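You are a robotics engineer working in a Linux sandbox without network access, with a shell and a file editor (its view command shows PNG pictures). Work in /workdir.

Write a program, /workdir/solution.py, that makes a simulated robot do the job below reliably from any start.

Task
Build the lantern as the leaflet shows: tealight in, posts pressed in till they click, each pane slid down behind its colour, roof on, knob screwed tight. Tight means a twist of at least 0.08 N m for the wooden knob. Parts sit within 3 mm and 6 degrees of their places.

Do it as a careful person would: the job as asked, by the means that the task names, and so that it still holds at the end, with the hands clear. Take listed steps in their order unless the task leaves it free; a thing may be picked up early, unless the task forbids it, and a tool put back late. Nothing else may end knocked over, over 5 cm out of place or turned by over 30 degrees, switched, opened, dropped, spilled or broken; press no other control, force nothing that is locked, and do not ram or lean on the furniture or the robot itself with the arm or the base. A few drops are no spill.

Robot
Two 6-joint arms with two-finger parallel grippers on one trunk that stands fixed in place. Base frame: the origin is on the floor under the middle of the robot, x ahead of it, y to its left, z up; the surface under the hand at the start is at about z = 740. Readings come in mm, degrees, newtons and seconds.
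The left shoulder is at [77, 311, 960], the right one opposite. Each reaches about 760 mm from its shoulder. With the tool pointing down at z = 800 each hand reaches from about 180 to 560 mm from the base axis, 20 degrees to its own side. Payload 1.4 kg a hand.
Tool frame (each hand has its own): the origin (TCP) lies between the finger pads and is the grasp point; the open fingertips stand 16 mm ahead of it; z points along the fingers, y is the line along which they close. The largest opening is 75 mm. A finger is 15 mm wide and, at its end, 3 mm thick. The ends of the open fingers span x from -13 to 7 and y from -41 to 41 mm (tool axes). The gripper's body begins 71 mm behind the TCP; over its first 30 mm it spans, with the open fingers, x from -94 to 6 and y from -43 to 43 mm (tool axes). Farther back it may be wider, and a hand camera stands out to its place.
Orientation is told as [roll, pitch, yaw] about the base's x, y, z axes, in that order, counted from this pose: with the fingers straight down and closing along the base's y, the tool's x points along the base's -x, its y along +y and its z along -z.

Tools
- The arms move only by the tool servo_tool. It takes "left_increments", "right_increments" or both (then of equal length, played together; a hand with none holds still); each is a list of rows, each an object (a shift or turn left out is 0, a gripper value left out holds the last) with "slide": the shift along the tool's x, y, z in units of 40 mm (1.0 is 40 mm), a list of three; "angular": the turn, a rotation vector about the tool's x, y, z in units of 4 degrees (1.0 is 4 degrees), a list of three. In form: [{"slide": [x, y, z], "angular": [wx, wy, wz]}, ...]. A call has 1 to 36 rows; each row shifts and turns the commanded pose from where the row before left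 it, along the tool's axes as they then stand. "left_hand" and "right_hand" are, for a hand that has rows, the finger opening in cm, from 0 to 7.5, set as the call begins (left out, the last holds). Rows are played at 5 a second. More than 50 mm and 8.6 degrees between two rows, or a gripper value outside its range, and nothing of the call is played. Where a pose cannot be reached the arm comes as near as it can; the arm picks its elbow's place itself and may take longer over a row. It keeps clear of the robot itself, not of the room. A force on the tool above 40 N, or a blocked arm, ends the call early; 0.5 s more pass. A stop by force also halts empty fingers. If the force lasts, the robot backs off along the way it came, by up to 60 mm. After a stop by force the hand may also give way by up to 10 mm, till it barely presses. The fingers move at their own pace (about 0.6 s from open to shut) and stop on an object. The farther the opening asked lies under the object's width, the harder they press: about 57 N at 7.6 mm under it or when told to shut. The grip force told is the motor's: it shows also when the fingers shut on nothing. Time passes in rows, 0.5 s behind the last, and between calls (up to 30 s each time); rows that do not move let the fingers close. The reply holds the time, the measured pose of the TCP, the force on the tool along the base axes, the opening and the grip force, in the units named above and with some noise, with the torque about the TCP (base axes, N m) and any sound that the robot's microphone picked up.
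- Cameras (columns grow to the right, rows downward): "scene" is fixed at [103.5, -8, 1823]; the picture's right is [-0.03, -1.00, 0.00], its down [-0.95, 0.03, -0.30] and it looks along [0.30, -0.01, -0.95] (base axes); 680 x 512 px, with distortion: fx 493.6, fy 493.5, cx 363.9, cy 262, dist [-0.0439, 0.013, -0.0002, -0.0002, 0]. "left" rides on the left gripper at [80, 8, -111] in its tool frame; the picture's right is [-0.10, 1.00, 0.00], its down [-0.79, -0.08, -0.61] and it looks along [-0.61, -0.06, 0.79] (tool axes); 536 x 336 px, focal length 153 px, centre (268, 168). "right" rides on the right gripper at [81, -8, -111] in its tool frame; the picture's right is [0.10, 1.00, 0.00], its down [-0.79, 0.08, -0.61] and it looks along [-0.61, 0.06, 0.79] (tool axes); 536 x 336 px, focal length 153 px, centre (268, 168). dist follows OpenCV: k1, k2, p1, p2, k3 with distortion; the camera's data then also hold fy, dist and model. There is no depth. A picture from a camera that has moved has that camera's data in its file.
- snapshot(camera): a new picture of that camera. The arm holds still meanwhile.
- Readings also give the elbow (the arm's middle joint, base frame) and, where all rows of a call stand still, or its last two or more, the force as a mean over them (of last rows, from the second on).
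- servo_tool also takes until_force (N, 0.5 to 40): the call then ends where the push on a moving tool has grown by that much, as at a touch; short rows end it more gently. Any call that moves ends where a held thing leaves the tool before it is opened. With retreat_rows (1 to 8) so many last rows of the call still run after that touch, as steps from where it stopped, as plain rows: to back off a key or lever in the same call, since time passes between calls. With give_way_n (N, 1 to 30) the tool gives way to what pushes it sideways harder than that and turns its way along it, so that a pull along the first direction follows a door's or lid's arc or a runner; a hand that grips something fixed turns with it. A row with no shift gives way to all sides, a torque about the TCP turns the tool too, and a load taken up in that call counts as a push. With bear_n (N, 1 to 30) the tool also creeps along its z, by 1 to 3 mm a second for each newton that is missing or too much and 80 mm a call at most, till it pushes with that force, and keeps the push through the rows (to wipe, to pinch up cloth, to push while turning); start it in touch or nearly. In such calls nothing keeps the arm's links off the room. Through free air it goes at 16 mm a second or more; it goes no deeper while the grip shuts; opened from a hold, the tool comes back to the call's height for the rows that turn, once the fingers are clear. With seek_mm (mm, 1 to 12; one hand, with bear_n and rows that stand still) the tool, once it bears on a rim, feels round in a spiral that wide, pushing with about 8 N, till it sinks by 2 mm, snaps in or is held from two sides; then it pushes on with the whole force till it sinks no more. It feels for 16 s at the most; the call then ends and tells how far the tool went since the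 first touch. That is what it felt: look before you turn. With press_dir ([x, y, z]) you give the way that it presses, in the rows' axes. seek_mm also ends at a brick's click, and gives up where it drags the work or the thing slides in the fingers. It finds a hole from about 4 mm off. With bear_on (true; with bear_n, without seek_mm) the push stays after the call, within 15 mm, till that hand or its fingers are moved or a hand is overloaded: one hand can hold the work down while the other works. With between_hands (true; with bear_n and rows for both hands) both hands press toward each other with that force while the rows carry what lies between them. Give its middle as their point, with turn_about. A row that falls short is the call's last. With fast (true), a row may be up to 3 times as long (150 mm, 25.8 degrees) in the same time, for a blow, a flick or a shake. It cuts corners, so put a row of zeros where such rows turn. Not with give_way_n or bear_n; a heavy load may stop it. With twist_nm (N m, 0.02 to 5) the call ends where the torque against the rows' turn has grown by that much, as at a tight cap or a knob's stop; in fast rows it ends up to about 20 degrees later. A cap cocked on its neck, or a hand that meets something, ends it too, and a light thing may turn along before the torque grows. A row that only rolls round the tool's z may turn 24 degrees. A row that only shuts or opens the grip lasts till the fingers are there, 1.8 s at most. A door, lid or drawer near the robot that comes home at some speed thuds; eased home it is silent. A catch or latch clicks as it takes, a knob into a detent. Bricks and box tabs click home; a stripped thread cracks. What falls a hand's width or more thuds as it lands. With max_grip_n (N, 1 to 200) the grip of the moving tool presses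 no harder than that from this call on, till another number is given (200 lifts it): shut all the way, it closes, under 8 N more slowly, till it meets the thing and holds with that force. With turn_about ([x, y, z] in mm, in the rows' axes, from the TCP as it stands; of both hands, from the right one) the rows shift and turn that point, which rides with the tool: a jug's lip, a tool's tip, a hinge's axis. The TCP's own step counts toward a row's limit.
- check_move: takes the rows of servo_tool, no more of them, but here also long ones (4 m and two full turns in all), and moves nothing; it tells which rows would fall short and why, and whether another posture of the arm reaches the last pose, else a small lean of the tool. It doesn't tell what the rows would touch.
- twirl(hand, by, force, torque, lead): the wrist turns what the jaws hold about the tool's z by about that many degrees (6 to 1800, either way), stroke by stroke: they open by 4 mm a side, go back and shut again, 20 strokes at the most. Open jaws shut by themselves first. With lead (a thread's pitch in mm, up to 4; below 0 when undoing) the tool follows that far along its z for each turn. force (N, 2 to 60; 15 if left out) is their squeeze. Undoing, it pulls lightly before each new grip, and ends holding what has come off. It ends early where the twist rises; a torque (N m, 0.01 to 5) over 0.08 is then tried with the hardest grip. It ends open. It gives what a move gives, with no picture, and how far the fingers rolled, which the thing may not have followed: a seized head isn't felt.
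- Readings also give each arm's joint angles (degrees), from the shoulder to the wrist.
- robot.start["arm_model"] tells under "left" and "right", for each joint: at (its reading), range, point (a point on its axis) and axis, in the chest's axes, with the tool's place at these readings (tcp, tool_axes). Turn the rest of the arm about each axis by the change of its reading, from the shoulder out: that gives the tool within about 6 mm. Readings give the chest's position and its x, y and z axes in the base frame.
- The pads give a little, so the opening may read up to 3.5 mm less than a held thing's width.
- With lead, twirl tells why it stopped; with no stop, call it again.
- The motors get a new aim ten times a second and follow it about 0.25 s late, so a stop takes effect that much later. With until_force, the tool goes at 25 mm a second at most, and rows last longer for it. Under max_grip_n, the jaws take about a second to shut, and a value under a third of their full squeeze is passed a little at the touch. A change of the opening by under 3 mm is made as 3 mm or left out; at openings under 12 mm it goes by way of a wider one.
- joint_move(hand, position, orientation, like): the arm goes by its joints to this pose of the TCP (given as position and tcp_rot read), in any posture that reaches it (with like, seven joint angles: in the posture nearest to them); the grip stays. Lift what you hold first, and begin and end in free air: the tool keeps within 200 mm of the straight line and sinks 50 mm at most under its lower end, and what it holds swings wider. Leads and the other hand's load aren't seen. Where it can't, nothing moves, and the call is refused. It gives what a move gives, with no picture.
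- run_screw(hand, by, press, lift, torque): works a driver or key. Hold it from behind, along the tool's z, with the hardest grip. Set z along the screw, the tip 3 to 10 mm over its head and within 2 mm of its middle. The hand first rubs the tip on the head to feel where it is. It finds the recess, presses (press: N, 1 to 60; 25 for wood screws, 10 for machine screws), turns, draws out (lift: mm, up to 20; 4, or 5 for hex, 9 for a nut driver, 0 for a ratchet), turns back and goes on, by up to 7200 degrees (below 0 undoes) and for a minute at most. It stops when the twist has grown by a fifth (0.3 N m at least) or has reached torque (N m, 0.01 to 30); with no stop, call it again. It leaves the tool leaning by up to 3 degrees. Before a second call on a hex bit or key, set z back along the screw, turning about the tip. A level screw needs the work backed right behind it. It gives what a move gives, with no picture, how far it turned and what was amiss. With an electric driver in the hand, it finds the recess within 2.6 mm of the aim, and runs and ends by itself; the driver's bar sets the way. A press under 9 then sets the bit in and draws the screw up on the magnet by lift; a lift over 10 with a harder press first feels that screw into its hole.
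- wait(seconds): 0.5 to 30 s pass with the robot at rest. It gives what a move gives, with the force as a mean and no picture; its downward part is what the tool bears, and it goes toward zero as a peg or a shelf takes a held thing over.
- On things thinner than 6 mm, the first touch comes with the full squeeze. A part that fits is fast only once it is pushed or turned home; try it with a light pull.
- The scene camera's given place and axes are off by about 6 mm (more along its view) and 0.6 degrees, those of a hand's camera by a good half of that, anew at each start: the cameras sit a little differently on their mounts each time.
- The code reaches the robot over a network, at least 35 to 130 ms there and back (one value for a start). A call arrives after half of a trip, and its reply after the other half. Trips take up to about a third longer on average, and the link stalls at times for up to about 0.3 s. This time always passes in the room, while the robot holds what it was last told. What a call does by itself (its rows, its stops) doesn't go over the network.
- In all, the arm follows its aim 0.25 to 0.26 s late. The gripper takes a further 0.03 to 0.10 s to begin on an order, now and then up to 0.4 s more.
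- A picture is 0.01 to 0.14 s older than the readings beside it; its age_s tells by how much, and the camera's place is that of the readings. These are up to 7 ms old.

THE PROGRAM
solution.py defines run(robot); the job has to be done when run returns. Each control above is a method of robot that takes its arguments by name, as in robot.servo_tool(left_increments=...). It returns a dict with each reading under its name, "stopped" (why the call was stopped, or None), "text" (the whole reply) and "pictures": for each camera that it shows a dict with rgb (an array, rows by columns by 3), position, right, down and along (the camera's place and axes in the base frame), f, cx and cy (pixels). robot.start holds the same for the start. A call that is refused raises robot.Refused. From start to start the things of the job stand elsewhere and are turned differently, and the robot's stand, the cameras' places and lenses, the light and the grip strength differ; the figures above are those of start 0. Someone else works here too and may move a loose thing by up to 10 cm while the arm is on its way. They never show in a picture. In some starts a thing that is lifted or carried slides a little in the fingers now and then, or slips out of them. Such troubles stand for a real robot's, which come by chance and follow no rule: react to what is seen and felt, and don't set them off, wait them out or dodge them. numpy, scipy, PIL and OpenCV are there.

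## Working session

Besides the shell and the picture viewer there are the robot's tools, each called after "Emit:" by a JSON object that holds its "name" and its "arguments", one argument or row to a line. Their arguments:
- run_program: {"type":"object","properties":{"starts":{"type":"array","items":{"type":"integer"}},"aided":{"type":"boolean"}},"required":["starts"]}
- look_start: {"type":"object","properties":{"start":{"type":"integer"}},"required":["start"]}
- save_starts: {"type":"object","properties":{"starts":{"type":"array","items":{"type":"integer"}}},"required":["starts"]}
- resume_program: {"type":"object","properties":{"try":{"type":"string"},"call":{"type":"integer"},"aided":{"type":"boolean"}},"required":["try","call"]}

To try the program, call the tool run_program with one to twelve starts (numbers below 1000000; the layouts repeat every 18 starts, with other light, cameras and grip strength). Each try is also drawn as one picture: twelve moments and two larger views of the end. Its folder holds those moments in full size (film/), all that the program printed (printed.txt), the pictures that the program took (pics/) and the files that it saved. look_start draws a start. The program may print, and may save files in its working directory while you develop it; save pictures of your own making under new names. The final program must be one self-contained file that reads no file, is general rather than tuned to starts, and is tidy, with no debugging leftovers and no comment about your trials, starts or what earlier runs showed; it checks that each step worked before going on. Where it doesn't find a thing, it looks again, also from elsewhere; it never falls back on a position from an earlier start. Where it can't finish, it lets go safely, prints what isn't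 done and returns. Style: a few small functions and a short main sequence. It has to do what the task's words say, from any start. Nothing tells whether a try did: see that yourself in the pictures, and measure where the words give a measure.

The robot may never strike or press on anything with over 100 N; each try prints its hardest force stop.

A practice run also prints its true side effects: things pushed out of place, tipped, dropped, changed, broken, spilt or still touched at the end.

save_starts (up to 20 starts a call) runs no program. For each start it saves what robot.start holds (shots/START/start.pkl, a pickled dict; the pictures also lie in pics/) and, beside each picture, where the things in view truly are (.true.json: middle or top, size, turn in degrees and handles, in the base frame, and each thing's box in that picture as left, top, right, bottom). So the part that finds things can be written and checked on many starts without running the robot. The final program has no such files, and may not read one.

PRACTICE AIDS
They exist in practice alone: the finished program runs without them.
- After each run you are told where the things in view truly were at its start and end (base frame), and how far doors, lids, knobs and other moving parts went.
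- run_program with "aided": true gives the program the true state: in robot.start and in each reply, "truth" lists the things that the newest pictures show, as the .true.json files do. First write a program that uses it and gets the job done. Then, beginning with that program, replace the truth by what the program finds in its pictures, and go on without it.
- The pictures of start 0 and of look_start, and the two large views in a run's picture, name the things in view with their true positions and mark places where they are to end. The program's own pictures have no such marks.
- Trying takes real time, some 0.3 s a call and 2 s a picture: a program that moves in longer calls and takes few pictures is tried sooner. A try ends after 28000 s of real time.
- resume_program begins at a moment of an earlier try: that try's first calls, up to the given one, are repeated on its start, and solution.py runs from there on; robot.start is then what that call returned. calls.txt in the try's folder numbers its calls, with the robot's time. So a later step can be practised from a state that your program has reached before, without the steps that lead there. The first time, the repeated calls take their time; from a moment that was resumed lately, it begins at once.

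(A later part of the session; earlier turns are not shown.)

```bash
cd /workdir/src; cat f_job.py z_dev.py
```

```text
# ------------------------------------------------------------------ handling

LIFT = 36           # the fingers come and go straight up, by this much
STROKE = 100        # degrees that the knob is turned between two grips


def best_turn(arm, part, T, grip, goals):
    """Of the part's like-looking turns about its axis at pose T, the handiest for this grip: (effort, turned pose)."""
    choices = [T @ turn for turn in turned(part.kind.symmetry, 360)]
    efforts = [arm.effort(goals(P @ grip), part.kind.opening, part) if (P @ grip)[2, 2] < 0.1 else np.inf for P in choices]
    return min(efforts), choices[int(np.argmin(efforts))]


def plan(arm, part, source, target):
    """The handiest way to take a part from one pose to another: (effort, grip, the two poses as turned for it)."""
    def taking(G):
        return [G, shift(z=LIFT) @ G]

    def placing(G):
        stroke = [target @ spin(-STROKE) @ inv(target) @ G] if part.kind is KNOB and target[2, 3] > 100 else []
        return [shift(z=max(part.kind.entry + 20, LIFT)) @ G, G] + stroke

    best = (np.inf, None, None, None)
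    for rank, grip in enumerate(part.kind.grips):
        take, taken = best_turn(arm, part, source, grip, taking)
        if take + rank / 3 < best[0]:
            place, placed = best_turn(arm, part, target, grip, placing)
            best = min(best, (take + place + rank / 3, grip, taken, placed), key=lambda way: way[0])
        if best[0] - rank / 3 < 4.5:
            break
    return best


def watch(arm, part, helper=None):
    """See how a part sits in the fingers now."""
    views = [eye.look() for eye in (arm, helper) if eye]
    found, T, _ = recheck(views, part, part.T, variances(1, .3, 1, .5, 1, .5), arm.T)
    if found > SURE:
        part.put(T, arm)
    if abs(arm.width - part.kind.width) > max(1.5, part.kind.width / 7):
        raise Trouble(f"the {part.name} has slipped out of the fingers")


def pick(arm, part, grip):
    """Close in on a part, making sure on the way that it is still there; grip it and lift it."""
    arm.opening, part.source = part.kind.opening, part.T
    arm.travel(shift(z=LIFT) @ part.T @ grip)
    for back in (18, 0, None):
        if not confirm(arm.look(), part) or norm(gap(part.source, part.T)[:3]) > 10:
            raise Trouble(f"the {part.name} is not where it was")
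        if back is not None:
            arm.line(shift(z=back) @ part.T @ grip, step=12)
    arm.settle(part.T @ grip)
    arm.fingers(0, max_grip_n=part.kind.squeeze)
    off = gap(part.T @ grip, arm.T) * [1, 0, 1, 0, 1, 0]      # the pads centre and align it
    part.carrier, part.local = arm, inv(grip @ nudge(off))
    if abs(arm.width - part.kind.width) > max(1.5, part.kind.width / 7):
        raise Trouble(f"the fingers missed the {part.name}")
    arm.line(shift(z=LIFT) @ arm.T, step=8)
    watch(arm, part)


def sink(arm, part, target, limit):
    """Lower a held part straight on to its place until it clicks or the arm's lag shows that it bears on something."""
    for _ in range(40):
        goal = target @ inv(part.local)
        error = gap(arm.T, goal)
        x, y, z = arm.T[:3, :3] @ error[:3]
        if "snap" in arm.reply["text"] or arm.lag > limit or z > 8:
            break
        step = min(-z - 4, 25) if 8 < -z < part.kind.entry - 8 else 3.5
        sideways, most = (arm.command - arm.reading)[:2, 3], 6 + max(arm.lag, 0) / 2
        x, y = np.clip(sideways + 0.7 * np.array([x, y]), -most, most) - sideways
        arm.play([shift(x, y, -step) @ arm.command @ nudge(error * [0, 0, 0, .7, .7, .7])], step=max(step / 4, 1.8))
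    return -z


def lower(arm, part, target, helper=None):
    """Bring a held part over its place (a function, as the base may give way) and seat it, feeling round if need be."""
    def above(height, dx=0, dy=0):
        return shift(dx, dy, part.kind.entry + height) @ target() @ inv(part.local)

    arm.travel(above(20))
    for dx, dy in ((0, 0), (0, 0), (2, 2), (-2, -2), (2, -2), (-2, 2)):
        watch(arm, part, helper)
        arm.line(above(7, dx, dy), step=5)
        free = arm.lag
        watch(arm, part, helper)
        arm.settle(above(6, dx, dy))
        height = sink(arm, part, shift(dx, dy) @ target(), free + part.kind.push)
        arm.bench.base.spread += variances(1, 1, 1)
        if "snap" in arm.reply["text"] or part.kind is not POST and height < max(3, part.kind.entry / 20):
            return
        arm.line(above(20), step=8)
    raise Trouble(f"the {part.name} does not go into its place")


def let_go(arm):
    """Stop pushing, open the fingers and lift them clear."""
    held = [part for part in arm.bench.parts if part.carrier is arm]
    arm.play([arm.reading], step=5)
    for part in held:
        arm.fingers(part.kind.opening)
        part.put(part.T)
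    arm.line(shift(z=LIFT) @ arm.T, step=12)


def at_home(views, part, base):
    """Do the pictures show the part in its place?"""
    found, T, _ = recheck(views, part, base.T @ part.home, variances(.8, .8, .8, 1, 1, 1))
    off = gap(base.T @ part.home @ shift(*part.shape.middle), T @ shift(*part.shape.middle))
    done = found > SURE and norm(off[:3]) < 3 and norm(off[3:]) < 6
    part.put(base.T @ part.home if done else T, base if done else None)
    return done


def screw(arm, knob):
    """Turn the knob clockwise stroke by stroke, following it down, until the twist stops two strokes running."""
    base, stops, grip = arm.bench.base, 0, inv(knob.local)
    yaw = gap(base.T, knob.T)[5]

    def about_stud(height, turn):
        return base.T @ shift(z=height) @ spin(yaw + turn) @ grip

    for k in range(36):
        height = max(147.5 - STROKE / 360 * 1.2 * k, 141.5)
        arm.line(*[about_stud(height - 2.5, -a) for a in np.linspace(0, STROKE, 15)[1:]], twist_nm=0.15)
        stops = stops + 1 if arm.reply["stopped"] else 0
        knob.put(base.T @ shift(z=height), base)
        arm.play([arm.reading]) if stops else None
        arm.fingers(40)
        base.spread += variances(.5, .5, .5)
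        if stops >= 2 or k % 3 == 0:
            arm.look()
        if stops >= 2:
            return
        turn = gap(about_stud(0, 0) @ inv(grip), arm.T @ inv(grip))[5]
        if k == 0:
            grip = tool(0, 45, (-3, 0, 19))
        arm.line(*[about_stud(height + 1, a) for a in np.linspace(turn, 0, 15)[1:]])
        if k % 3 == 0:
            arm.look()
        arm.settle(about_stud(height + 1, 0), 0.9)
        arm.fingers(0, max_grip_n=KNOB.squeeze)
        if abs(arm.width - KNOB.width) > 3:
            raise Trouble("the knob is not on its stud")
    raise Trouble("the knob does not get tight")


def park(arm):
    arm.travel(tool(10 * arm.sign, 25, (-140, 300 * arm.sign, 190)))


def shunt(arm, part, home):
    """No one grip takes the part home: lay it down on a free stretch of the board in a handier attitude."""
    ways = []
    for x, y in ((-55, 200), (-55, 330)):
        for attitude in part.kind.rests[::2]:
            T = resting(part, attitude, np.array([x, y * arm.sign, 0]))
            if all(clearance(part.shape, shift(z=15) @ T, p.shape, p.T) > 12 for p in arm.bench.known() if p is not part):
                way = plan(arm, part, part.T, T)
                ways += [(way[0] + plan(arm, part, T, home)[0], *way[1:])] if way[0] < np.inf else []
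        effort, grip, taken, placed = min(ways, key=lambda way: way[0], default=[np.inf] * 4)
        if effort < np.inf:
            part.put(taken)
            pick(arm, part, grip)
            lower(arm, part, lambda: placed)
            let_go(arm)
            return find(arm, part)
    raise Trouble(f"no grip takes the {part.name} to its place")


def install(arm, part, helper=None):
    """One go at a part: find it, take it, seat it, let go and check it."""
    base = arm.bench.base
    if part.local is None:
        find(arm, part)
    effort, grip, taken, placed = plan(arm, part, part.T, base.T @ part.home)
    if grip is None:
        shunt(arm, part, base.T @ part.home)
        return install(arm, part, helper)
    part.put(taken)
    home = inv(base.T) @ placed
    pick(arm, part, grip)
    if helper:
        helper.opening = 0
        helper.travel(tool(-65, 58, (-70, 170, 200)))
    lower(arm, part, lambda: base.T @ home @ shift(z=7 * (part.kind is KNOB)), helper)
    if part.kind is KNOB:
        screw(arm, part)
    let_go(arm)
    if not at_home([eye.look() for eye in (arm, helper) if eye], part, base):
        raise Trouble(f"the {part.name} does not sit in its place")


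def insist(arm, part, helper=None):
    for attempt in range(4):
        try:
            return install(arm, part, helper)
        except Trouble as trouble:
            print(f"{trouble}; trying again")
            let_go(arm)
            find(arm, part)
    raise Trouble(f"the {part.name} could not be fitted")


def run(robot):
    bench = survey(robot)
    left, right = bench.left, bench.right
    tealight, *others, roof, knob = bench.parts
    posts, panes = others[:4], others[4:]
    park(left)
    insist(right, tealight)
    park(right)
    for post in posts:
        insist(left, post)
    park(left)
    while panes:
        pane = min(panes, key=lambda pane: plan(right, pane, pane.T, bench.base.T @ pane.home)[0])
        insist(right, pane, left)
        panes.remove(pane)
    park(right)
    insist(left, roof)
    insist(left, knob)
    park(left)


# ------------------------------------------------------------------ development aids
import pickle, time, sys, traceback
np.set_printoptions(precision=1, suppress=True, linewidth=220)
LOG, STATE = [], dict(n=0, bench=None, cpu=time.process_time(), wall=time.time())
class Counted:
    def __init__(self, robot):
        self.robot, self.start, self.Refused = robot, robot.start, robot.Refused
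        STATE["truth"] = robot.start.get("truth")
    def __getattr__(self, name):
        f = getattr(self.robot, name)
        def call(**kw):
            STATE["n"] += 1
            r = f(**kw)
            if "t" in r: STATE["t"] = r["t"]
            if r.get("truth"): STATE["truth"] = r["truth"]
            s = [l for l in r["text"].split("\n") if "heard" in l]
            if s or r.get("stopped"): say("   !!", r.get("stopped") or "", s)
            return r
        return call
def say(*a):
    print("[%d %.0fs]" % (STATE["n"], STATE.get("t", 0)), *a)
def short(T):
    return None if T is None else gap(np.eye(4), T)
def wrap(owner, name, after=None, before=None):
    f = owner[name] if isinstance(owner, dict) else getattr(owner, name)
    def g(*a, **k):
        if before: before(*a, **k)
        r = f(*a, **k)
        if after: after(r, *a, **k)
        return r
    owner.__setitem__(name, g) if isinstance(owner, dict) else setattr(owner, name, g)
G = globals()
def _snap(view, arm):
    view.index = len(LOG)
    LOG.append(dict(side=arm.side, rgb=view.rgb.clip(0, 255).astype(np.uint8), read=view.read, T=view.read, n=STATE["n"], marks=[], f=view.f, truth=STATE.get("truth"),
                    width=arm.width, q=arm.q, reading=arm.reading, gain=np.median(arm.gains or [1], axis=0)))
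wrap(Arm, "snapshot", _snap)
def _preloc(arm, view): STATE["before"] = arm.T
def _loc(view, arm, _):
    LOG[view.index].update(T=view.T, found=view.found, tool=arm.T, mount=arm.mount, frame=arm.bench.frame, blockers=[(getattr(o, "name", None) or o.side, getattr(o, "width", None), T) for o, s, T in view.blockers])
    say("    look", arm.side[0], view.index, "%.2f" % view.found, "jump", gap(STATE["before"], arm.T), "base", short(arm.bench.base.T)[[0, 1, 5]])
wrap(Arm, "locate", _loc, _preloc)
def _match(r, views, part, T, spread, frame=None):
    caller = sys._getframe(2).f_code.co_name
    for v in views: LOG[v.index]["marks"].append(dict(name=part.name, T0=T, T=r[1], found=r[0], caller=caller, spread=spread, frame=frame))
    fr = shift(*apply(T, part.shape.middle)) if frame is None else frame
    if caller == "xx": say("    ", caller, part.name, [v.index for v in views], "%.2f" % r[0], "moved", short(inv(fr) @ r[1] @ inv(T) @ fr), true_of(part, r[1]))
def true_of(part, T):
    truth = STATE.get("truth") or []
    if "base0" not in STATE:
        for t in truth:
            if t["name"] == "blue glass pane": STATE["base0"] = np.array(t["centre"]) - [57, -160, 29]
    mid = apply(T, part.shape.middle)
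    c = [(norm(np.array(t["centre"]) - STATE["base0"] - mid), k) for k, t in enumerate(truth) if part.name.split()[0] in t["name"] and "centre" in t and "base0" in STATE]
    if not c: return ""
    t = truth[min(c)[1]]
    return "| est %s true %s tilt %s" % (mid, np.array(t["centre"]) - STATE["base0"], t["tilt"])
wrap(G, "match", _match)
def _recheck(r, views, part, T, spread, frame=None):
    fr = shift(*apply(T, part.shape.middle)) if frame is None else frame
    say("    ", sys._getframe(2).f_code.co_name, part.name, [v.index for v in views], "%.2f" % r[0], "(%.2f %.2f)" % tuple(m["found"] for m in LOG[views[0].index]["marks"][-2:]), "moved", short(inv(fr) @ r[1] @ inv(T) @ fr), true_of(part, r[1]))
wrap(G, "recheck", _recheck)
wrap(G, "spot", lambda r, view, part, likely: say("   spot", part.name, view.index, r, short(part.local), np.array([m["found"] for m in LOG[view.index]["marks"]]) * 100))
wrap(Arm, "find_fingers", lambda r, arm, views: say("fingers", arm.side, r, gap(arm.given_mount, arm.mount)[:3]))
def _yl(T):
    z, y = T[:3, 2], T[:3, 1]
    return "yaw %.0f lean %.0f" % (np.degrees(np.arctan2(-y[0], y[1])), np.degrees(np.arctan2(z[0] * y[1] - z[1] * y[0], -z[2])))
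wrap(G, "plan", lambda r, arm, part, s, t: sys._getframe(2).f_code.co_name == "shunt" or say("  plan", part.name, "%.1f" % r[0], "" if r[1] is None else _yl(r[2] @ r[1]) + " -> " + _yl(r[3] @ r[1]), "cpu %.0f" % (time.process_time() - STATE["cpu"])))
wrap(Arm, "swing", lambda r, arm, q: say("    swing", arm.side[0], arm.T[:3, 3], _yl(arm.T), "lag", (arm.reading - arm.command)[:3, 3]))
wrap(Arm, "fingers", lambda r, arm, o, **k: say("    fingers", arm.side[0], o, "->", arm.width, arm.reply[arm.side + "_grip_force"]))
wrap(Arm, "settle", lambda r, arm, goal, *a: say("    settled", arm.T[:3, 3] - goal[:3, 3], gap(goal, arm.T)[3:], "lag", (arm.reading - arm.command)[:3, 3]))
def _play(r, arm, *a, **k):
    f = sys._getframe(2)
    if f.f_code.co_name == "sink":
        part, target = f.f_locals["part"], f.f_locals["target"]
        say("      sink", part.T[:3, 3] - target[:3, 3], short(part.T @ inv(target))[3:], "lag", (arm.reading - arm.command)[:3, 3], "limit %.1f" % f.f_locals["limit"], "F", np.array(arm.reply[arm.side + "_wrist_force"]))
    if "twist_nm" in k:
        say("      stroke", arm.T[:3, 3], _yl(arm.T), "lag", (arm.reading - arm.command)[:3, 3], "M", arm.reply[arm.side + "_wrist_torque"], arm.width)
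wrap(Arm, "play", _play)
def checkpoint(name):
    class P(pickle.Pickler):
        def persistent_id(self, o):
            if isinstance(o, Counted): return "robot"
            if isinstance(o, type) and G.get(o.__name__) is o and o.__name__ not in ("Rotation", "ConvexHull"): return o.__name__
            return NAMED.get(id(o))
    P(open(f"cp_{name}.pkl", "wb")).dump((STATE["n"], STATE["bench"]))
NAMED = {id(eval(e)): e for k in ["TEALIGHT", "POST", "ROOF", "KNOB"] + ["PANES['%s']" % c for c in PANE_COLOURS] for e in (k, k + ".shape")}
def restore(robot, path):
    class U(pickle.Unpickler):
        def persistent_load(self, k): return robot if k == "robot" else eval(k, G)
    STATE["n"], bench = U(open(path, "rb")).load()
    return bench
def _begin(arm, part, *a):
    STATE["bench"] = arm.bench
    k = arm.bench.parts.index(part)
    say("=====", part.name, k); checkpoint(STATE["n"])
wrap(G, "insist", None, _begin)
_run = run
def run(robot):
    robot = Counted(robot)
    if RESUME:
        G["survey"] = lambda r: restore(r, RESUME)
    try:
        _run(robot)
    except Exception:
        print(traceback.format_exc())
    finally:
        say("END cpu %.0f wall %.0f" % (time.process_time() - STATE["cpu"], time.time() - STATE["wall"]), "\n" + " " * 1800)
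        pickle.dump(LOG, open("log.pkl", "wb"))
```

```bash
cd /workdir/runs; ls 020_start2; grep -v -E "swing|look " 020_start2/printed.txt | cut -c1-230 | sed -n 1,260p | tail -130
```

```text
calls.txt
cp_129.pkl
cp_164.pkl
cp_200.pkl
cp_21.pkl
cp_58.pkl
cp_93.pkl
film
film.png
log.pkl
pics
printed.txt
solution.py
[156 161s]       sink [1.4 1.2 1. ] [ 0.3 -0.8 -0. ] lag [0.2 1.6 6.2] limit 27.7 F [-2.8  2.2  8.3]
[157 162s]       sink [ 2.8  0.9 -0. ] [ 0.3 -0.9  0.2] lag [1.5 1.7 8.7] limit 27.7 F [-6.7  3.4 12. ]
[158 164s]       sink [ 4.3  0.4 -0.8] [ 0.4 -0.9  0.3] lag [ 4.   1.3 11.5] limit 27.7 F [-6.5  4.5 12.9]
[159 165s]       sink [ 7.1  0.2 -1.2] [-0.1 -1.4  0.6] lag [ 8.1  1.8 14.5] limit 27.7 F [-3.4  1.4 13.3]
[160 166s]    !!  ['heard: snap']
[160 166s]       sink [ 8.   0.4 -2.3] [-0.3 -1.8  0.8] lag [11.9  2.5 16.8] limit 27.7 F [-7.1  6.4 12.8]
[162 170s]     fingers l 40 -> 40.2 0.1
[164 171s]      at_home post [39] 0.77 (0.77 0.80) moved [ 0.6  0.4  1.  -0.  -0.4 -0. ] | est [-43.3 -43.8  46. ] true [-43. -45.  45.] tilt 0
[164 171s] ===== post 4
[164 171s]   plan post 1.0 yaw -0 lean 50 -> yaw 0 lean 50 cpu 10
[168 176s]      confirm post [40] 0.86 (0.86 0.86) moved [ 0.5  1.2  0.1  0.1 -0.3  0.1] | est [ 68.5 316.2  38.1] true [ 68. 315.  38.] tilt 0
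[170 177s]      confirm post [41] 0.85 (0.85 0.87) moved [ 0.4  0.2  0.  -0.1 -0.1  0.3] | est [ 68.9 316.4  38.1] true [ 68. 315.  38.] tilt 0
[172 178s]      confirm post [42] 0.88 (0.88 0.88) moved [ 0.   0.2  0.2  0.  -0.1  0.2] | est [ 68.9 316.7  38.4] true [ 68. 315.  38.] tilt 0
[175 181s]     settled [-1.1  1.8 -1.3] [ 0.   0.1 -0.1] lag [-0.7 -0.2 -0.9]
[176 182s]     fingers l 0 -> 15.4 56.5
[178 184s]      watch post [43] 0.91 (0.91 0.91) moved [-0.8 -0.2 -0.9  0.5  0.3 -0.6] | est [ 67.1 317.2  72.2] true [ 67. 316.  71.] tilt 1
[181 188s]      watch post [44] 0.76 (0.76 0.75) moved [-0.1 -0.  -0.4 -0.   0.3  0.1] | est [-48.2  42.8  73.8] true [-48.  42.  73.] tilt 0
[183 189s]      watch post [45] 0.81 (0.81 0.82) moved [-0.1 -0.1 -0.1  0.   0.1  0.1] | est [-46.   43.4  61.6] true [-46.  42.  61.] tilt 0
[185 191s]     settled [-0.2  0.3 -0.5] [ 0.1 -0.   0.1] lag [-1.7 -1.1 -0.4]
[186 192s]       sink [ 0.6  0.3 11.3] [ 0.  -0.  -0.1] lag [-1.2 -0.9 -0.1] limit 28.7 F [-1.6  0.3  2. ]
[187 193s]       sink [-0.4 -0.5  8.4] [ 0.2 -0.   0. ] lag [-1.8 -1.8  0.5] limit 28.7 F [-3.   2.4  0.9]
[188 194s]       sink [1.1 0.6 7.6] [ 0.4 -0.2  0. ] lag [-0.9 -1.5  3.2] limit 28.7 F [-5.7  0.2 10.2]
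[189 195s]       sink [ 2.1 -0.8  2.5] [-0.4 -0.4  0.2] lag [ 0.3 -1.6  1.5] limit 28.7 F [-2.9  3.5  0.7]
[190 196s]       sink [ 2.5 -1.3  1.4] [-0.4 -0.3  0.2] lag [ 1.8 -2.2  3.9] limit 28.7 F [-3.5  3.   5.2]
[191 197s]       sink [ 2.2 -1.1  0.9] [ 0.  -0.6  0.1] lag [ 2.5 -3.2  6.9] limit 28.7 F [-2.9  0.4  9.8]
[192 198s]       sink [ 3.9 -0.8  0.4] [-0.1 -0.8 -0. ] lag [ 4.8 -3.5  9.9] limit 28.7 F [-5.4 -0.4 10.9]
[193 199s]       sink [ 5.1 -1.4 -0.8] [-0.2 -1.2  0. ] lag [ 7.3 -4.3 12.1] limit 28.7 F [-7.3  3.4 12.9]
[194 200s]       sink [ 5.6 -1.5 -1.1] [-0.3 -1.2  0.1] lag [10.  -5.  15.3] limit 28.7 F [-6.9  2.  13. ]
[195 202s]    !!  ['heard: snap']
[195 202s]       sink [ 4.5 -1.1 -2.2] [-0.1 -0.9  0.1] lag [12.  -5.6 17.8] limit 28.7 F [-9.2  3.  18.1]
[197 206s]     fingers l 40 -> 40.4 0.0
[199 207s]      at_home post [46] 0.82 (0.82 0.86) moved [ 0.4 -0.2  0.4  0.1 -0.3  0. ] | est [-44.   43.7  45.4] true [-43.  43.  45.] tilt 0
[200 210s]   plan yellow pane inf  cpu 12
[200 210s]   plan green pane 3.0 yaw 90 lean 50 -> yaw 0 lean 50 cpu 12
[200 210s]   plan red pane 2.2 yaw 90 lean 50 -> yaw 90 lean 50 cpu 12
[200 210s]   plan blue pane 2.4 yaw 90 lean 42 -> yaw 0 lean 42 cpu 12
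[200 210s] ===== red pane 7
[200 210s]   plan red pane 2.2 yaw 90 lean 50 -> yaw 90 lean 50 cpu 12
[203 216s]      confirm red pane [47] 0.69 (0.69 0.73) moved [-1.3 -0.1 -0.1  0.2  1.   2.4] | est [ -44.6 -275.1   28.9] true [ -42. -275.   29.] tilt 3
[205 217s]      confirm red pane [48] 0.74 (0.74 0.47) moved [-1.3 -0.1 -0.3  0.2 -0.2  1.7] | est [ -45.9 -275.2   28.6] true [ -42. -275.   29.] tilt 3
[207 218s]      confirm red pane [49] 0.87 (0.87 0.52) moved [-1.2 -0.1 -0.1  0.1 -0.   1.8] | est [ -47.1 -275.3   28.5] true [ -42. -275.   29.] tilt 3
[210 221s]     settled [ 0.1  0.3 -0.7] [-0.  -0.1  0.1] lag [-0.   2.   1.2]
[211 223s]     fingers r 0 -> 2.9 56.8
[213 224s]      watch red pane [50] 0.61 (0.61 0.61) moved [-1.   0.2 -0.2  0.1 -0.5  0.3] | est [ -46.5 -274.4   63.1] true [ -45. -276.   62.] tilt 3
[219 234s]      watch red pane [51, 52] 0.83 (0.61 0.83) moved [-4.6  2.9  1.1 -3.3 -3.5 -2.3] | est [-51.7   5.9 172.9] true [-47.  -1. 170.] tilt 1
[222 235s]      watch red pane [53, 54] 0.83 (0.83 0.85) moved [-0.1  0.1 -0.6 -0.2  0.2 -0.2] | est [-47.6  -0.6 155.9] true [-43.  -9. 152.] tilt 4
[225 238s]     settled [ 1.  -0.1 -0.3] [0.2 0.2 0.1] lag [-1.2 -0.1 -1.2]
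[226 239s]       sink [  1.1  -0.2 103.6] [ 0.  -0.  -0.1] lag [-0.5 -0.3  0.2] limit 4.6 F [1.2 0.2 1.4]
[227 240s]       sink [  1.2   0.3 100.4] [ 0.1 -0.1 -0.1] lag [ 0.2 -0.   0.5] limit 4.6 F [2.  0.7 1.8]
[228 241s]       sink [  1.9   3.6 100.2] [ 0.9 -0.7  0.2] lag [0.7 2.1 4. ] limit 4.6 F [4.8 1.4 7.4]
[229 242s]       sink [ 1.8  3.7 99.8] [ 0.9 -0.7  0.3] lag [1.2 3.8 7.1] limit 4.6 F [2.5 0.3 7.7]
[232 244s]      watch red pane [55, 56] 0.82 (0.82 0.87) moved [-0.2 -0.1 -1.  -0.2  0.6  0.2] | est [-45.9   0.8 171.1] true [-41.  -6. 167.] tilt 4
[235 245s]      watch red pane [57, 58] 0.85 (0.85 0.82) moved [ 0.5 -0.  -0.3 -0.2  0.5 -0.1] | est [-46.2  -0.4 156.7] true [-42.  -7. 151.] tilt 4
[238 248s]     settled [-0.2 -0.1 -0.8] [-0.1 -0.   0.1] lag [-1.4 -0.7 -3.2]
[239 249s]       sink [  0.1  -0.1 102.8] [ 0.  -0.  -0.1] lag [-1.4 -0.8 -2.1] limit 6.3 F [0.6 0.4 0.1]
[240 250s]       sink [  1.6   2.1 102.6] [ 0.5 -0.4  0.1] lag [-0.5  0.6  1.3] limit 6.3 F [5.2 2.5 3.2]
[241 251s]       sink [  0.8   3.  101.9] [ 0.7 -0.5  0.3] lag [-0.7  2.1  4.1] limit 6.3 F [-4.1 -2.7  1.5]
[242 252s]       sink [  1.6   2.2 101.5] [ 0.8 -0.3 -0. ] lag [0.3 2.4 7.2] limit 6.3 F [2.9 0.6 8.9]
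[245 254s]      watch red pane [59, 60] 0.81 (0.81 0.81) moved [ 0.1 -0.1  0.4  0.4  0.2 -0. ] | est [-45.7   0.2 167.7] true [-41.  -7. 163.] tilt 3
[248 255s]      watch red pane [61, 62] 0.82 (0.82 0.78) moved [ 0.   0.  -0.2 -0.1  0.1 -0.1] | est [-44.6   0.4 156.2] true [-41.  -5. 152.] tilt 3
[251 258s]     settled [ 0.5 -0.5 -0.1] [-0.   0.1 -0. ] lag [-0.4 -2.  -2.1]
[252 259s]       sink [  0.3   0.1 103.1] [-0.1 -0.   0. ] lag [-0.3 -1.6 -1.4] limit 5.2 F [3.4 1.9 0.1]
[253 260s]       sink [  1.1   1.2 101.6] [ 0.3 -0.2  0.1] lag [ 0.4 -1.   0.7] limit 5.2 F [2.1 1.5 1.7]
[254 261s]       sink [  0.8   2.1 100.8] [ 0.7 -0.2  0.1] lag [ 0.6 -0.1  3.4] limit 5.2 F [4.6 2.  5.8]
[255 262s]       sink [-0.   3.1 99.7] [ 0.8 -0.3  0.1] lag [-0.   1.4  5.8] limit 5.2 F [-8.  -3.5  6.3]
[258 263s]      watch red pane [63, 64] 0.91 (0.91 0.87) moved [-0.1  0.1  0.4 -0.  -0.2 -0. ] | est [-47.    0.6 167.8] true [-43.  -5. 163.] tilt 2
[261 265s]      watch red pane [65, 66] 0.83 (0.83 0.86) moved [ 0.2 -0.   0.2  0.2  0.3  0. ] | est [-50.   -2.7 153.6] true [-46.  -8. 149.] tilt 3
[263 267s]     settled [-0.   0.5  0.2] [-0.   0.   0.2] lag [-2.   0.3 -0.7]
[264 268s]       sink [  0.6  -0.1 103.3] [ 0.1  0.1 -0.2] lag [-1.3 -0.1 -0.1] limit 3.3 F [0.8 1.  1.1]
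[265 269s]       sink [  0.8   1.  101.3] [ 0.1 -0.4  0.2] lag [-1.2  0.9  1.5] limit 3.3 F [4.8 2.6 4.3]
[266 270s]       sink [  2.2   3.1 100.7] [ 0.6 -0.9  0.3] lag [-0.4  2.8  4.6] limit 3.3 F [2.1 1.8 6.2]
[269 271s]      watch red pane [67, 68] 0.90 (0.90 0.89) moved [-0.9  0.   0.1 -0.2 -0.3  0.1] | est [-44.8   1.3 170.7] true [-40.  -6. 166.] tilt 2
[272 272s]      watch red pane [69, 70] 0.79 (0.79 0.80) moved [ 0.3 -0.  -0.5  0.   0.4 -0. ] | est [-44.8  -2.  157.8] true [-41.  -8. 153.] tilt 3
[275 275s]     settled [ 0.4 -0.9 -3. ] [ 0.1  0.1 -0.1] lag [-1.2 -0.7 -3.2]
[276 276s]       sink [  0.8   0.8 102.6] [ 0.3 -0.3 -0. ] lag [-1.  -0.1 -0. ] limit 7.0 F [5.4 2.3 3.5]
[277 277s]       sink [  0.6   1.4 101.8] [ 0.4 -0.3 -0.1] lag [-1.   0.6  2.7] limit 7.0 F [4.1 1.  5.9]
[278 278s]       sink [  0.2   2.4 101.4] [ 0.3 -0.1 -0. ] lag [-1.   2.3  5.8] limit 7.0 F [2.  0.2 7.3]
[279 279s]       sink [  0.2   2.5 100.8] [ 0.8 -0.1 -0. ] lag [-0.8  2.9  8.6] limit 7.0 F [-5.6 -1.7  5.3]
[282 280s]      watch red pane [71, 72] 0.84 (0.84 0.80) moved [-0.8  0.   0.4 -0.1 -0.3  0.1] | est [-45.7   1.8 165.8] true [-41.  -7. 160.] tilt 3
[285 282s]      watch red pane [73, 74] 0.89 (0.89 0.81) moved [-0.8  0.1  0.4  0.  -0.7 -0.1] | est [-49.3   3.3 155.8] true [-44.  -6. 150.] tilt 3
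[288 285s]     settled [-1.  -0.1 -1.6] [0.1 0.4 0.1] lag [-1.9  0.8 -2.5]
[289 286s]       sink [  1.3  -1.  102.5] [-0.1 -0.4 -0.3] lag [-1.  -0.1 -0.8] limit 4.8 F [5.4 2.9 1.1]
[290 287s]       sink [  2.1   0.5 101.9] [ 0.4 -0.5 -0. ] lag [ 0.1 -0.   2.1] limit 4.8 F [-2.8 -0.7  1. ]
[291 288s]       sink [  1.4   2.1 101.5] [ 0.5 -0.6 -0. ] lag [0.3 1.4 5.3] limit 4.8 F [3.3 1.2 6.2]
the red pane does not go into its place; trying again
[294 292s]     fingers r 24 -> 24.1 0.1
[297 297s]    spot red pane 75 False None [ 7.5  0.  22.4 22.4 23.  23.  28.7 28.7]
[299 300s]    spot red pane 76 False None [ 0.2  0.5 15.6 15.6  6.   6.   5.8  5.8]
[301 302s]    spot red pane 77 False None [0.  0.  9.7 9.7 5.7 5.7 5.8 5.8]
[303 304s]    spot red pane 78 False None [0.  0.1 0.2 0.2 0.3 0.3 0.  0. ]
[305 307s]    spot red pane 79 False None [ 0.   0.5  7.1  7.1 16.2 16.2 16.2 16.2]
[307 309s]    spot red pane 80 False None [0.  1.2 4.3 4.3 0.  0.  2.4 2.4]
[310 314s]    spot red pane 81 False None [ 2.3  0.2 30.5 30.5 28.1 28.1 31.9 31.9]
[312 316s]    spot red pane 82 False None [ 8.4  0.  23.  23.  18.6 18.6  7.8  7.8]
[314 319s]    spot red pane 83 False None [0. 0. 0. 0. 0. 0. 0. 0.]
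[316 321s]    spot red pane 84 False None [0.  0.1 0.  0.  0.  0.  0.  0. ]
[318 324s]    spot red pane 85 False None [0.  0.3 0.  0.  0.  0.  1.  1. ]
[320 326s]    spot red pane 86 False None [0. 0. 0. 0. 0. 0. 0. 0.]
[322 329s]    spot red pane 87 False None [0.  0.  1.  1.  0.8 0.8 0.  0. ]
[324 332s]    spot red pane 88 False None [ 0.6  0.  12.7 12.7 12.3 12.3  6.5  6.5]
Traceback (most recent call last):
  File "solution.py", line 1050, in insist
    return install(arm, part, helper)
  File "solution.py", line 1039, in install
    lower(arm, part, lambda: base.T @ home @ shift(z=7 * (part.kind is KNOB)), helper)
    ~~~~~^^^^^^^^^^^^^^^^^^^^^^^^^^^^^^^^^^^^^^^^^^^^^^^^^^^^^^^^^^^^^^^^^^^^^^^^^^^^^
  File "solution.py", line 946, in lower
    raise Trouble(f"the {part.name} does not go into its place")
<run_path>.Trouble: the red pane does not go into its place

During handling of the above exception, another exception occurred:

Traceback (most recent call last):
  File "solution.py", line 1182, in run
    _run(robot)
    ~~~~^^^^^^^
  File "solution.py", line 1071, in run
    insist(right, pane, left)
    ~~~~~~^^^^^^^^^^^^^^^^^^^
  File "solution.py", line 1106, in g
    r = f(*a, **k)
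  File "solution.py", line 1054, in insist
    find(arm, part)
    ~~~~^^^^^^^^^^^
  File "solution.py", line 809, in find
    raise Trouble(f"the {part.name} is nowhere to be seen")
<run_path>.Trouble: the red pane is nowhere to be seen

[324 332s] END cpu 30 wall 799 
                                                                                                                                                                                                                                      
```

```bash
cd /workdir/runs; grep -v -E "look " 020_start7/printed.txt | cut -c1-230 | awk '/===== post 3/{f=1} f' | head -90
```

```text
[130 150s] ===== post 3
[130 150s]   plan post 1.0 yaw -0 lean 50 -> yaw 0 lean 50 cpu 10
[131 152s]     swing l [ 49.9  44.6 165.5] yaw 1 lean 51 lag [ 2.3 -0.2 -2.7]
[132 154s]     swing l [ 67.1 257.1 166.5] yaw 0 lean 50 lag [ 1.1  2.  -1.8]
[133 155s]     swing l [ 67.4 257.7 117.6] yaw 0 lean 50 lag [1.4 2.7 1.6]
[134 155s]      confirm post [33] 0.82 (0.82 0.84) moved [ 0.4  0.6 -0.4  0.1 -0.6 -0.3] | est [ 68.4 255.6  37.6] true [ 68. 255.  38.] tilt 0
[136 156s]      confirm post [34] 0.84 (0.84 0.82) moved [ 0.7 -0.2 -0.2  0.1  0.   0.1] | est [ 69.1 255.4  37.3] true [ 68. 255.  38.] tilt 0
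[138 157s]      confirm post [35] 0.85 (0.85 0.87) moved [-0.3  0.3  0.6  0.1  0.2 -0.1] | est [ 68.8 255.7  38. ] true [ 68. 255.  38.] tilt 0
[141 160s]     settled [ 0.9 -1.2  0.6] [ 0.1 -0.2  0. ] lag [ 2.4 -0.1  1. ]
[142 162s]     fingers l 0 -> 15.3 55.4
[144 164s]      watch post [36] 0.81 (0.81 0.84) moved [-0.4 -0.3 -0.3 -0.3 -0.7  0.4] | est [ 67.3 256.   70. ] true [ 67. 254.  70.] tilt 1
[145 167s]     swing l [-114.9  -43.7  137.1] yaw -0 lean 49 lag [0.8 0.1 0.9]
[146 168s]     swing l [-43.5 -40.2 117.2] yaw 1 lean 49 lag [2.1 3.6 1. ]
[147 168s]      watch post [37] 0.77 (0.77 0.81) moved [ 0.3 -0.2  0.4 -0.  -0.4 -0. ] | est [-41.1 -37.9  74.6] true [-42. -38.  76.] tilt 1
[149 169s]      watch post [38] 0.83 (0.83 0.83) moved [ 0.1  0.   0.2  0.  -0.1 -0.1] | est [-43.2 -41.   59.5] true [-44. -41.  61.] tilt 1
[152 172s]     settled [-0.7 -0.3 -0.9] [0.1 0.2 0.1] lag [ 0.6  1.7 -2.5]
[153 173s]       sink [ 0.5 -0.2 12.9] [-0.   0.1 -0.1] lag [ 1.4  1.7 -0.2] limit 27.4 F [0.6 0.9 0.6]
[154 174s]       sink [-0.7  0.   9.5] [ 0.   0.2 -0.1] lag [ 0.8  1.7 -0.1] limit 27.4 F [ 0.3 -0.2  2. ]
[155 175s]       sink [1.3 1.7 8.4] [ 0.4 -0.7  0.2] lag [0.9 2.7 2.3] limit 27.4 F [-4.9  7.4  3.3]
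[156 176s]       sink [1.3 1.8 7.8] [ 0.5 -0.8  0.3] lag [1.  3.4 5.2] limit 27.4 F [-3.6  3.4  7.7]
[157 177s]       sink [3.2 1.8 6.9] [ 0.5 -0.7 -0.1] lag [3.  4.2 7.8] limit 27.4 F [-3.7  0.1 11.1]
[158 179s]       sink [4.8 1.3 6.6] [ 0.5 -1.   0.1] lag [ 5.7  4.4 11. ] limit 27.4 F [-2.6  1.9 10.4]
[159 180s]       sink [9.1 1.1 5.8] [ 0.1 -1.9  0.6] lag [10.7  5.3 13.7] limit 27.4 F [-5.   5.6  9.6]
[160 181s]       sink [8.7 0.6 5. ] [ 0.2 -1.4  0.7] lag [13.4  5.3 16.4] limit 27.4 F [-2.2  3.  12.5]
[161 182s]       sink [10.2 -0.2  4.3] [-0.  -1.   0.7] lag [16.2  5.1 19.2] limit 27.4 F [-3.   2.6 13.2]
[162 183s]       sink [13.2 -1.6  3. ] [-0.5 -1.1  0.5] lag [18.5  4.4 21.5] limit 27.4 F [-3.9  6.7 14.5]
[163 184s]       sink [17.6 -2.2  1.5] [-0.5 -1.2  0.1] lag [21.1  3.5 23.5] limit 27.4 F [-3.6  5.6 13.8]
[164 186s]       sink [22.4 -2.2 -0.9] [-0.3 -0.8  0.4] lag [23.2  2.3 24.7] limit 27.4 F [ 0.   4.5 15.2]
[165 187s]       sink [28.4 -2.4 -3. ] [-0.7 -0.6  0.4] lag [24.8  1.6 26.1] limit 27.4 F [ 1.1  2.2 14.5]
[166 189s]       sink [35.2 -2.8 -7.4] [-0.8 -0.4  0.1] lag [26.4  0.8 25.2] limit 27.4 F [-0.8  5.2 13. ]
[167 190s]       sink [ 41.4  -2.8 -11.7] [-0.7  0.2  0. ] lag [25.9 -0.3 24.5] limit 27.4 F [-0.1  6.2 12.4]
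[169 193s]      watch post [39] 0.49 (0.31 0.49) moved [-5.6  4.2  4.5  3.3 -0.1 -2. ] | est [-37.  -41.9  70.1] true [-65. -43.  79.] tilt 30
[171 194s]      watch post [40] 0.27 (0.27 0.29) moved [ 0.6  0.1  0.7  0.1  0.2 -0.1] | est [-43. -44.  60.] true [-71. -47.  70.] tilt 30
[174 197s]     settled [-0.3  0.5 -1.4] [-0.1  0.  -0.2] lag [ 0.9  0.3 -2.7]
[175 198s]       sink [-0.5  0.2 11.5] [-0.1  0.   0.1] lag [ 0.6  0.5 -1.3] limit 27.4 F [-1.1  2.2 -0.4]
[176 199s]       sink [ 0.3 -0.2  8. ] [-0.2  0.   0.1] lag [ 1.1  0.5 -1.2] limit 27.4 F [-1.3  2.4  0.9]
[177 200s]       sink [0.2 0.5 4.5] [ 0.  -0.1  0.2] lag [ 1.1  0.9 -1.3] limit 27.4 F [-3.3  4.9  0.7]
[178 201s]       sink [0.3 0.7 1.2] [0.2 0.  0.1] lag [ 1.4  1.2 -1.1] limit 27.4 F [-4.2  4.9 -0.4]
[179 202s]       sink [-0.3  0.8 -1.5] [0.3 0.1 0.1] lag [ 1.1  1.4 -0.3] limit 27.4 F [-0.7  0.4  1.4]
[180 203s]       sink [-0.1  1.3 -6.2] [ 0.3  0.  -0.3] lag [ 1.   2.1 -1.5] limit 27.4 F [-2.7  4.8 -0.2]
[181 204s]       sink [ 0.4 -0.  -9.1] [ 0.1 -0.1 -0.3] lag [ 1.3  1.8 -0.9] limit 27.4 F [ 1.6 -3.2  0.4]
[183 206s]      watch post [41] 0.20 (0.20 0.25) moved [ 0.   0.1  0.2  0.1  0.  -0.2] | est [-44.3 -43.6  69. ] true [-73. -47.  78.] tilt 30
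[185 208s]      watch post [42] 0.28 (0.28 0.29) moved [ 0.2  0.2  0.3  0.2  0.  -0.2] | est [-41.9 -40.4  61.4] true [-71. -44.  71.] tilt 29
[187 210s]     settled [ 0.2  0.4 -0.4] [ 0.1 -0.   0.2] lag [ 1.1  2.7 -0.7]
[188 211s]       sink [ 0.2  0.1 10.1] [ 0.2 -0.  -0.1] lag [ 1.2  2.5 -1.7] limit 28.5 F [-1.5  3.4  0.3]
[189 212s]       sink [0.7 0.2 7.8] [ 0.1 -0.  -0.2] lag [ 1.8  2.6 -0.5] limit 28.5 F [0.2 0.8 1.4]
[190 213s]       sink [-0.3 -1.   4.4] [-0.   0.2  0.2] lag [ 1.5  1.6 -0.4] limit 28.5 F [-1.8  4.8 -0.1]
[191 214s]       sink [-0.5 -0.7  1. ] [-0.1  0.1  0.2] lag [ 1.1  1.3 -0.3] limit 28.5 F [-0.3  0.1  2. ]
[192 215s]       sink [-0.7  0.6 -3. ] [-0.1  0.2  0.3] lag [ 0.7  2.1 -0.9] limit 28.5 F [-5.1  7.1  0. ]
[193 216s]       sink [ 0.9  0.6 -6.2] [-0.2 -0.2 -0. ] lag [ 1.4  2.8 -0.6] limit 28.5 F [ 1.4 -4.6 -0.2]
[194 217s]       sink [ 0.  -0.2 -9.5] [-0.1 -0.1 -0.1] lag [ 1.   2.4 -0.4] limit 28.5 F [-4.   4.2  0. ]
[196 218s]      watch post [43] 0.27 (0.27 0.30) moved [-0.1  0.   0.1  0.2 -0.  -0.2] | est [-42.3 -41.7  68.4] true [-71. -44.  77.] tilt 30
[198 220s]      watch post [44] 0.24 (0.24 0.29) moved [-0.1 -0.   0.2  0.2 -0.  -0.2] | est [-44.6 -43.6  61.7] true [-73. -46.  71.] tilt 30
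[201 223s]     settled [ 0.7 -1.4  0.2] [ 0.1 -0.2 -0.2] lag [ 1.7  1.5 -1.6]
[202 224s]       sink [-1.5  0.7 11.1] [0.2 0.  0. ] lag [-0.   2.3 -2.2] limit 28.7 F [ 2.2 -3.   1. ]
[203 225s]       sink [-0.4  0.5  8.7] [0.2 0.  0.1] lag [ 0.1  2.4 -1.1] limit 28.7 F [-3.   3.7  0.2]
[204 226s]       sink [ 1.1 -0.8  5.7] [-0.1 -0.1  0. ] lag [ 1.1  1.8 -0.6] limit 28.7 F [-1.4  2.5  0.7]
[205 227s]       sink [ 0.  -1.1  2.4] [-0.2 -0.1  0.1] lag [ 0.7  1.1 -0.4] limit 28.7 F [-0.1 -1.2  0.9]
[206 228s]       sink [-1.1  0.  -1.2] [-0.1 -0.1  0. ] lag [-0.5  1.5 -0.5] limit 28.7 F [ 0.1 -1.2  1.2]
[207 229s]       sink [ 0.9 -0.1 -5.8] [-0.2 -0.2  0.2] lag [ 0.5  1.7 -1.6] limit 28.7 F [-2.7  4.3  0.2]
[208 230s]       sink [ 0.5 -1.4 -8.8] [-0.  0. -0.] lag [ 0.8  0.1 -1.1] limit 28.7 F [0.  0.2 0.9]
[210 232s]      watch post [45] 0.23 (0.23 0.26) moved [-0.2 -0.   0.1  0.2 -0.  -0.2] | est [-44.4 -44.   68.9] true [-74. -47.  77.] tilt 29
[212 234s]      watch post [46] 0.23 (0.23 0.23) moved [ 0.1  0.1  0.3  0.2  0.1 -0.2] | est [-42.2 -43.6  61.4] true [-71. -47.  71.] tilt 29
[215 236s]     settled [ 0.2 -1.1  0.4] [ 0.1 -0.2  0. ] lag [ 1.   2.6 -0.7]
[216 237s]       sink [ 0.4 -1.8 13. ] [-0.2 -0.   0.2] lag [1.3 1.4 0.4] limit 28.6 F [-2.7  3.4 -0.6]
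[217 238s]       sink [-0.7  1.7  8.1] [0.2 0.2 0.3] lag [ 0.7  3.1 -1.1] limit 28.6 F [-1.6  1.5 -0.9]
[218 240s]       sink [ 0.8 -0.3  6.3] [-0.4 -0.   0.1] lag [1.6 2.9 0.7] limit 28.6 F [-1.4  0.   1.3]
[219 241s]       sink [-0.1  0.5  2.6] [-0.1 -0.  -0.1] lag [1.2 3.5 0.4] limit 28.6 F [ 0.  -2.5  2.2]
[220 242s]       sink [-0.9 -0.4 -1.7] [ 0.2  0.3 -0.2] lag [ 0.7  2.7 -0.4] limit 28.6 F [-2.8  4.6 -0.5]
[221 243s]       sink [-0.3 -0.4 -4.8] [ 0.2  0.3 -0.2] lag [ 1.   2.3 -0. ] limit 28.6 F [-0.5  0.8  1.5]
[222 244s]       sink [ -0.2  -1.3 -10.3] [-0.2 -0.  -0.1] lag [ 0.6  1.4 -2. ] limit 28.6 F [-4.5  7.3  1. ]
[224 246s]      watch post [47] 0.27 (0.27 0.27) moved [ 0.1  0.   0.2  0.2  0.1 -0.2] | est [-44.1 -43.3  69.2] true [-73. -47.  78.] tilt 30
[226 247s]      watch post [48] 0.30 (0.30 0.33) moved [ 0.   0.1  0.1  0.2  0.  -0.3] | est [-46.8 -39.1  57.4] true [-76. -43.  66.] tilt 30
[229 250s]     settled [-0.   1.4 -1.1] [-0.1 -0.   0.1] lag [-0.4  3.5 -4.1]
[230 251s]       sink [ 0.6 -0.5 13.5] [-0.  -0.2 -0.1] lag [-0.1  2.7 -1. ] limit 24.8 F [ 1.3 -2.5  1.1]
[231 252s]       sink [-0.1 -0.6 10.3] [-0.1 -0.2 -0.1] lag [-0.6  2.4 -0.7] limit 24.8 F [ 0.2 -1.2  0.6]
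[232 253s]       sink [0.8 0.1 6.7] [-0.  -0.1  0.1] lag [ 0.1  2.6 -0.8] limit 24.8 F [-2.3  3.2  0.5]
[233 254s]       sink [-0.  -0.6  3.2] [0.  0.  0.1] lag [-0.1  1.9 -0.8] limit 24.8 F [-1.1  3.1  0.8]
[234 255s]       sink [ 0.3 -1.1 -0.6] [-0.1 -0.1  0.1] lag [ 0.   1.1 -1.1] limit 24.8 F [-0.9  0.6  2.1]
[235 256s]       sink [ 0.7  0.6 -3.5] [0.  0.  0.2] lag [ 0.7  1.9 -0.5] limit 24.8 F [-0.1  0.6  2.1]
[236 257s]       sink [ 0.1  0.6 -7.3] [0.1 0.1 0. ] lag [ 0.7  2.1 -0.8] limit 24.8 F [ 2.3 -2.9  0.4]
[237 258s]       sink [ -0.8   0.5 -10.2] [0.2 0.1 0. ] lag [-0.1  2.3 -0.3] limit 24.8 F [-0.4  0.4  1.6]
the post does not go into its place; trying again
[240 263s]     fingers l 40 -> 40.2 0.1
[242 266s]     swing l [-127.7  -39.6  190.9] yaw -0 lean 26 lag [ 2.9  1.9 -2.7]
[243 266s]    spot post 49 True [  13.6  -67.5    7.3 -116.6   18.6  116.1] [18.8  1.9 42.3 44.8 79.8 68.6 79.3 76.2]
[244 268s]     swing l [-61.7 -55.2  83.1] yaw 0 lean 25 lag [0.7 1.6 1.8]
[245 268s]    spot post 50 True [-84.1 -35.7  11.8  14.3  91.2 -14.7] [73.7 53.6 45.1 73.9 66.1 70.4 54.5]
[245 268s]   plan post inf  cpu 15
no grip takes the post to its place; trying again
```

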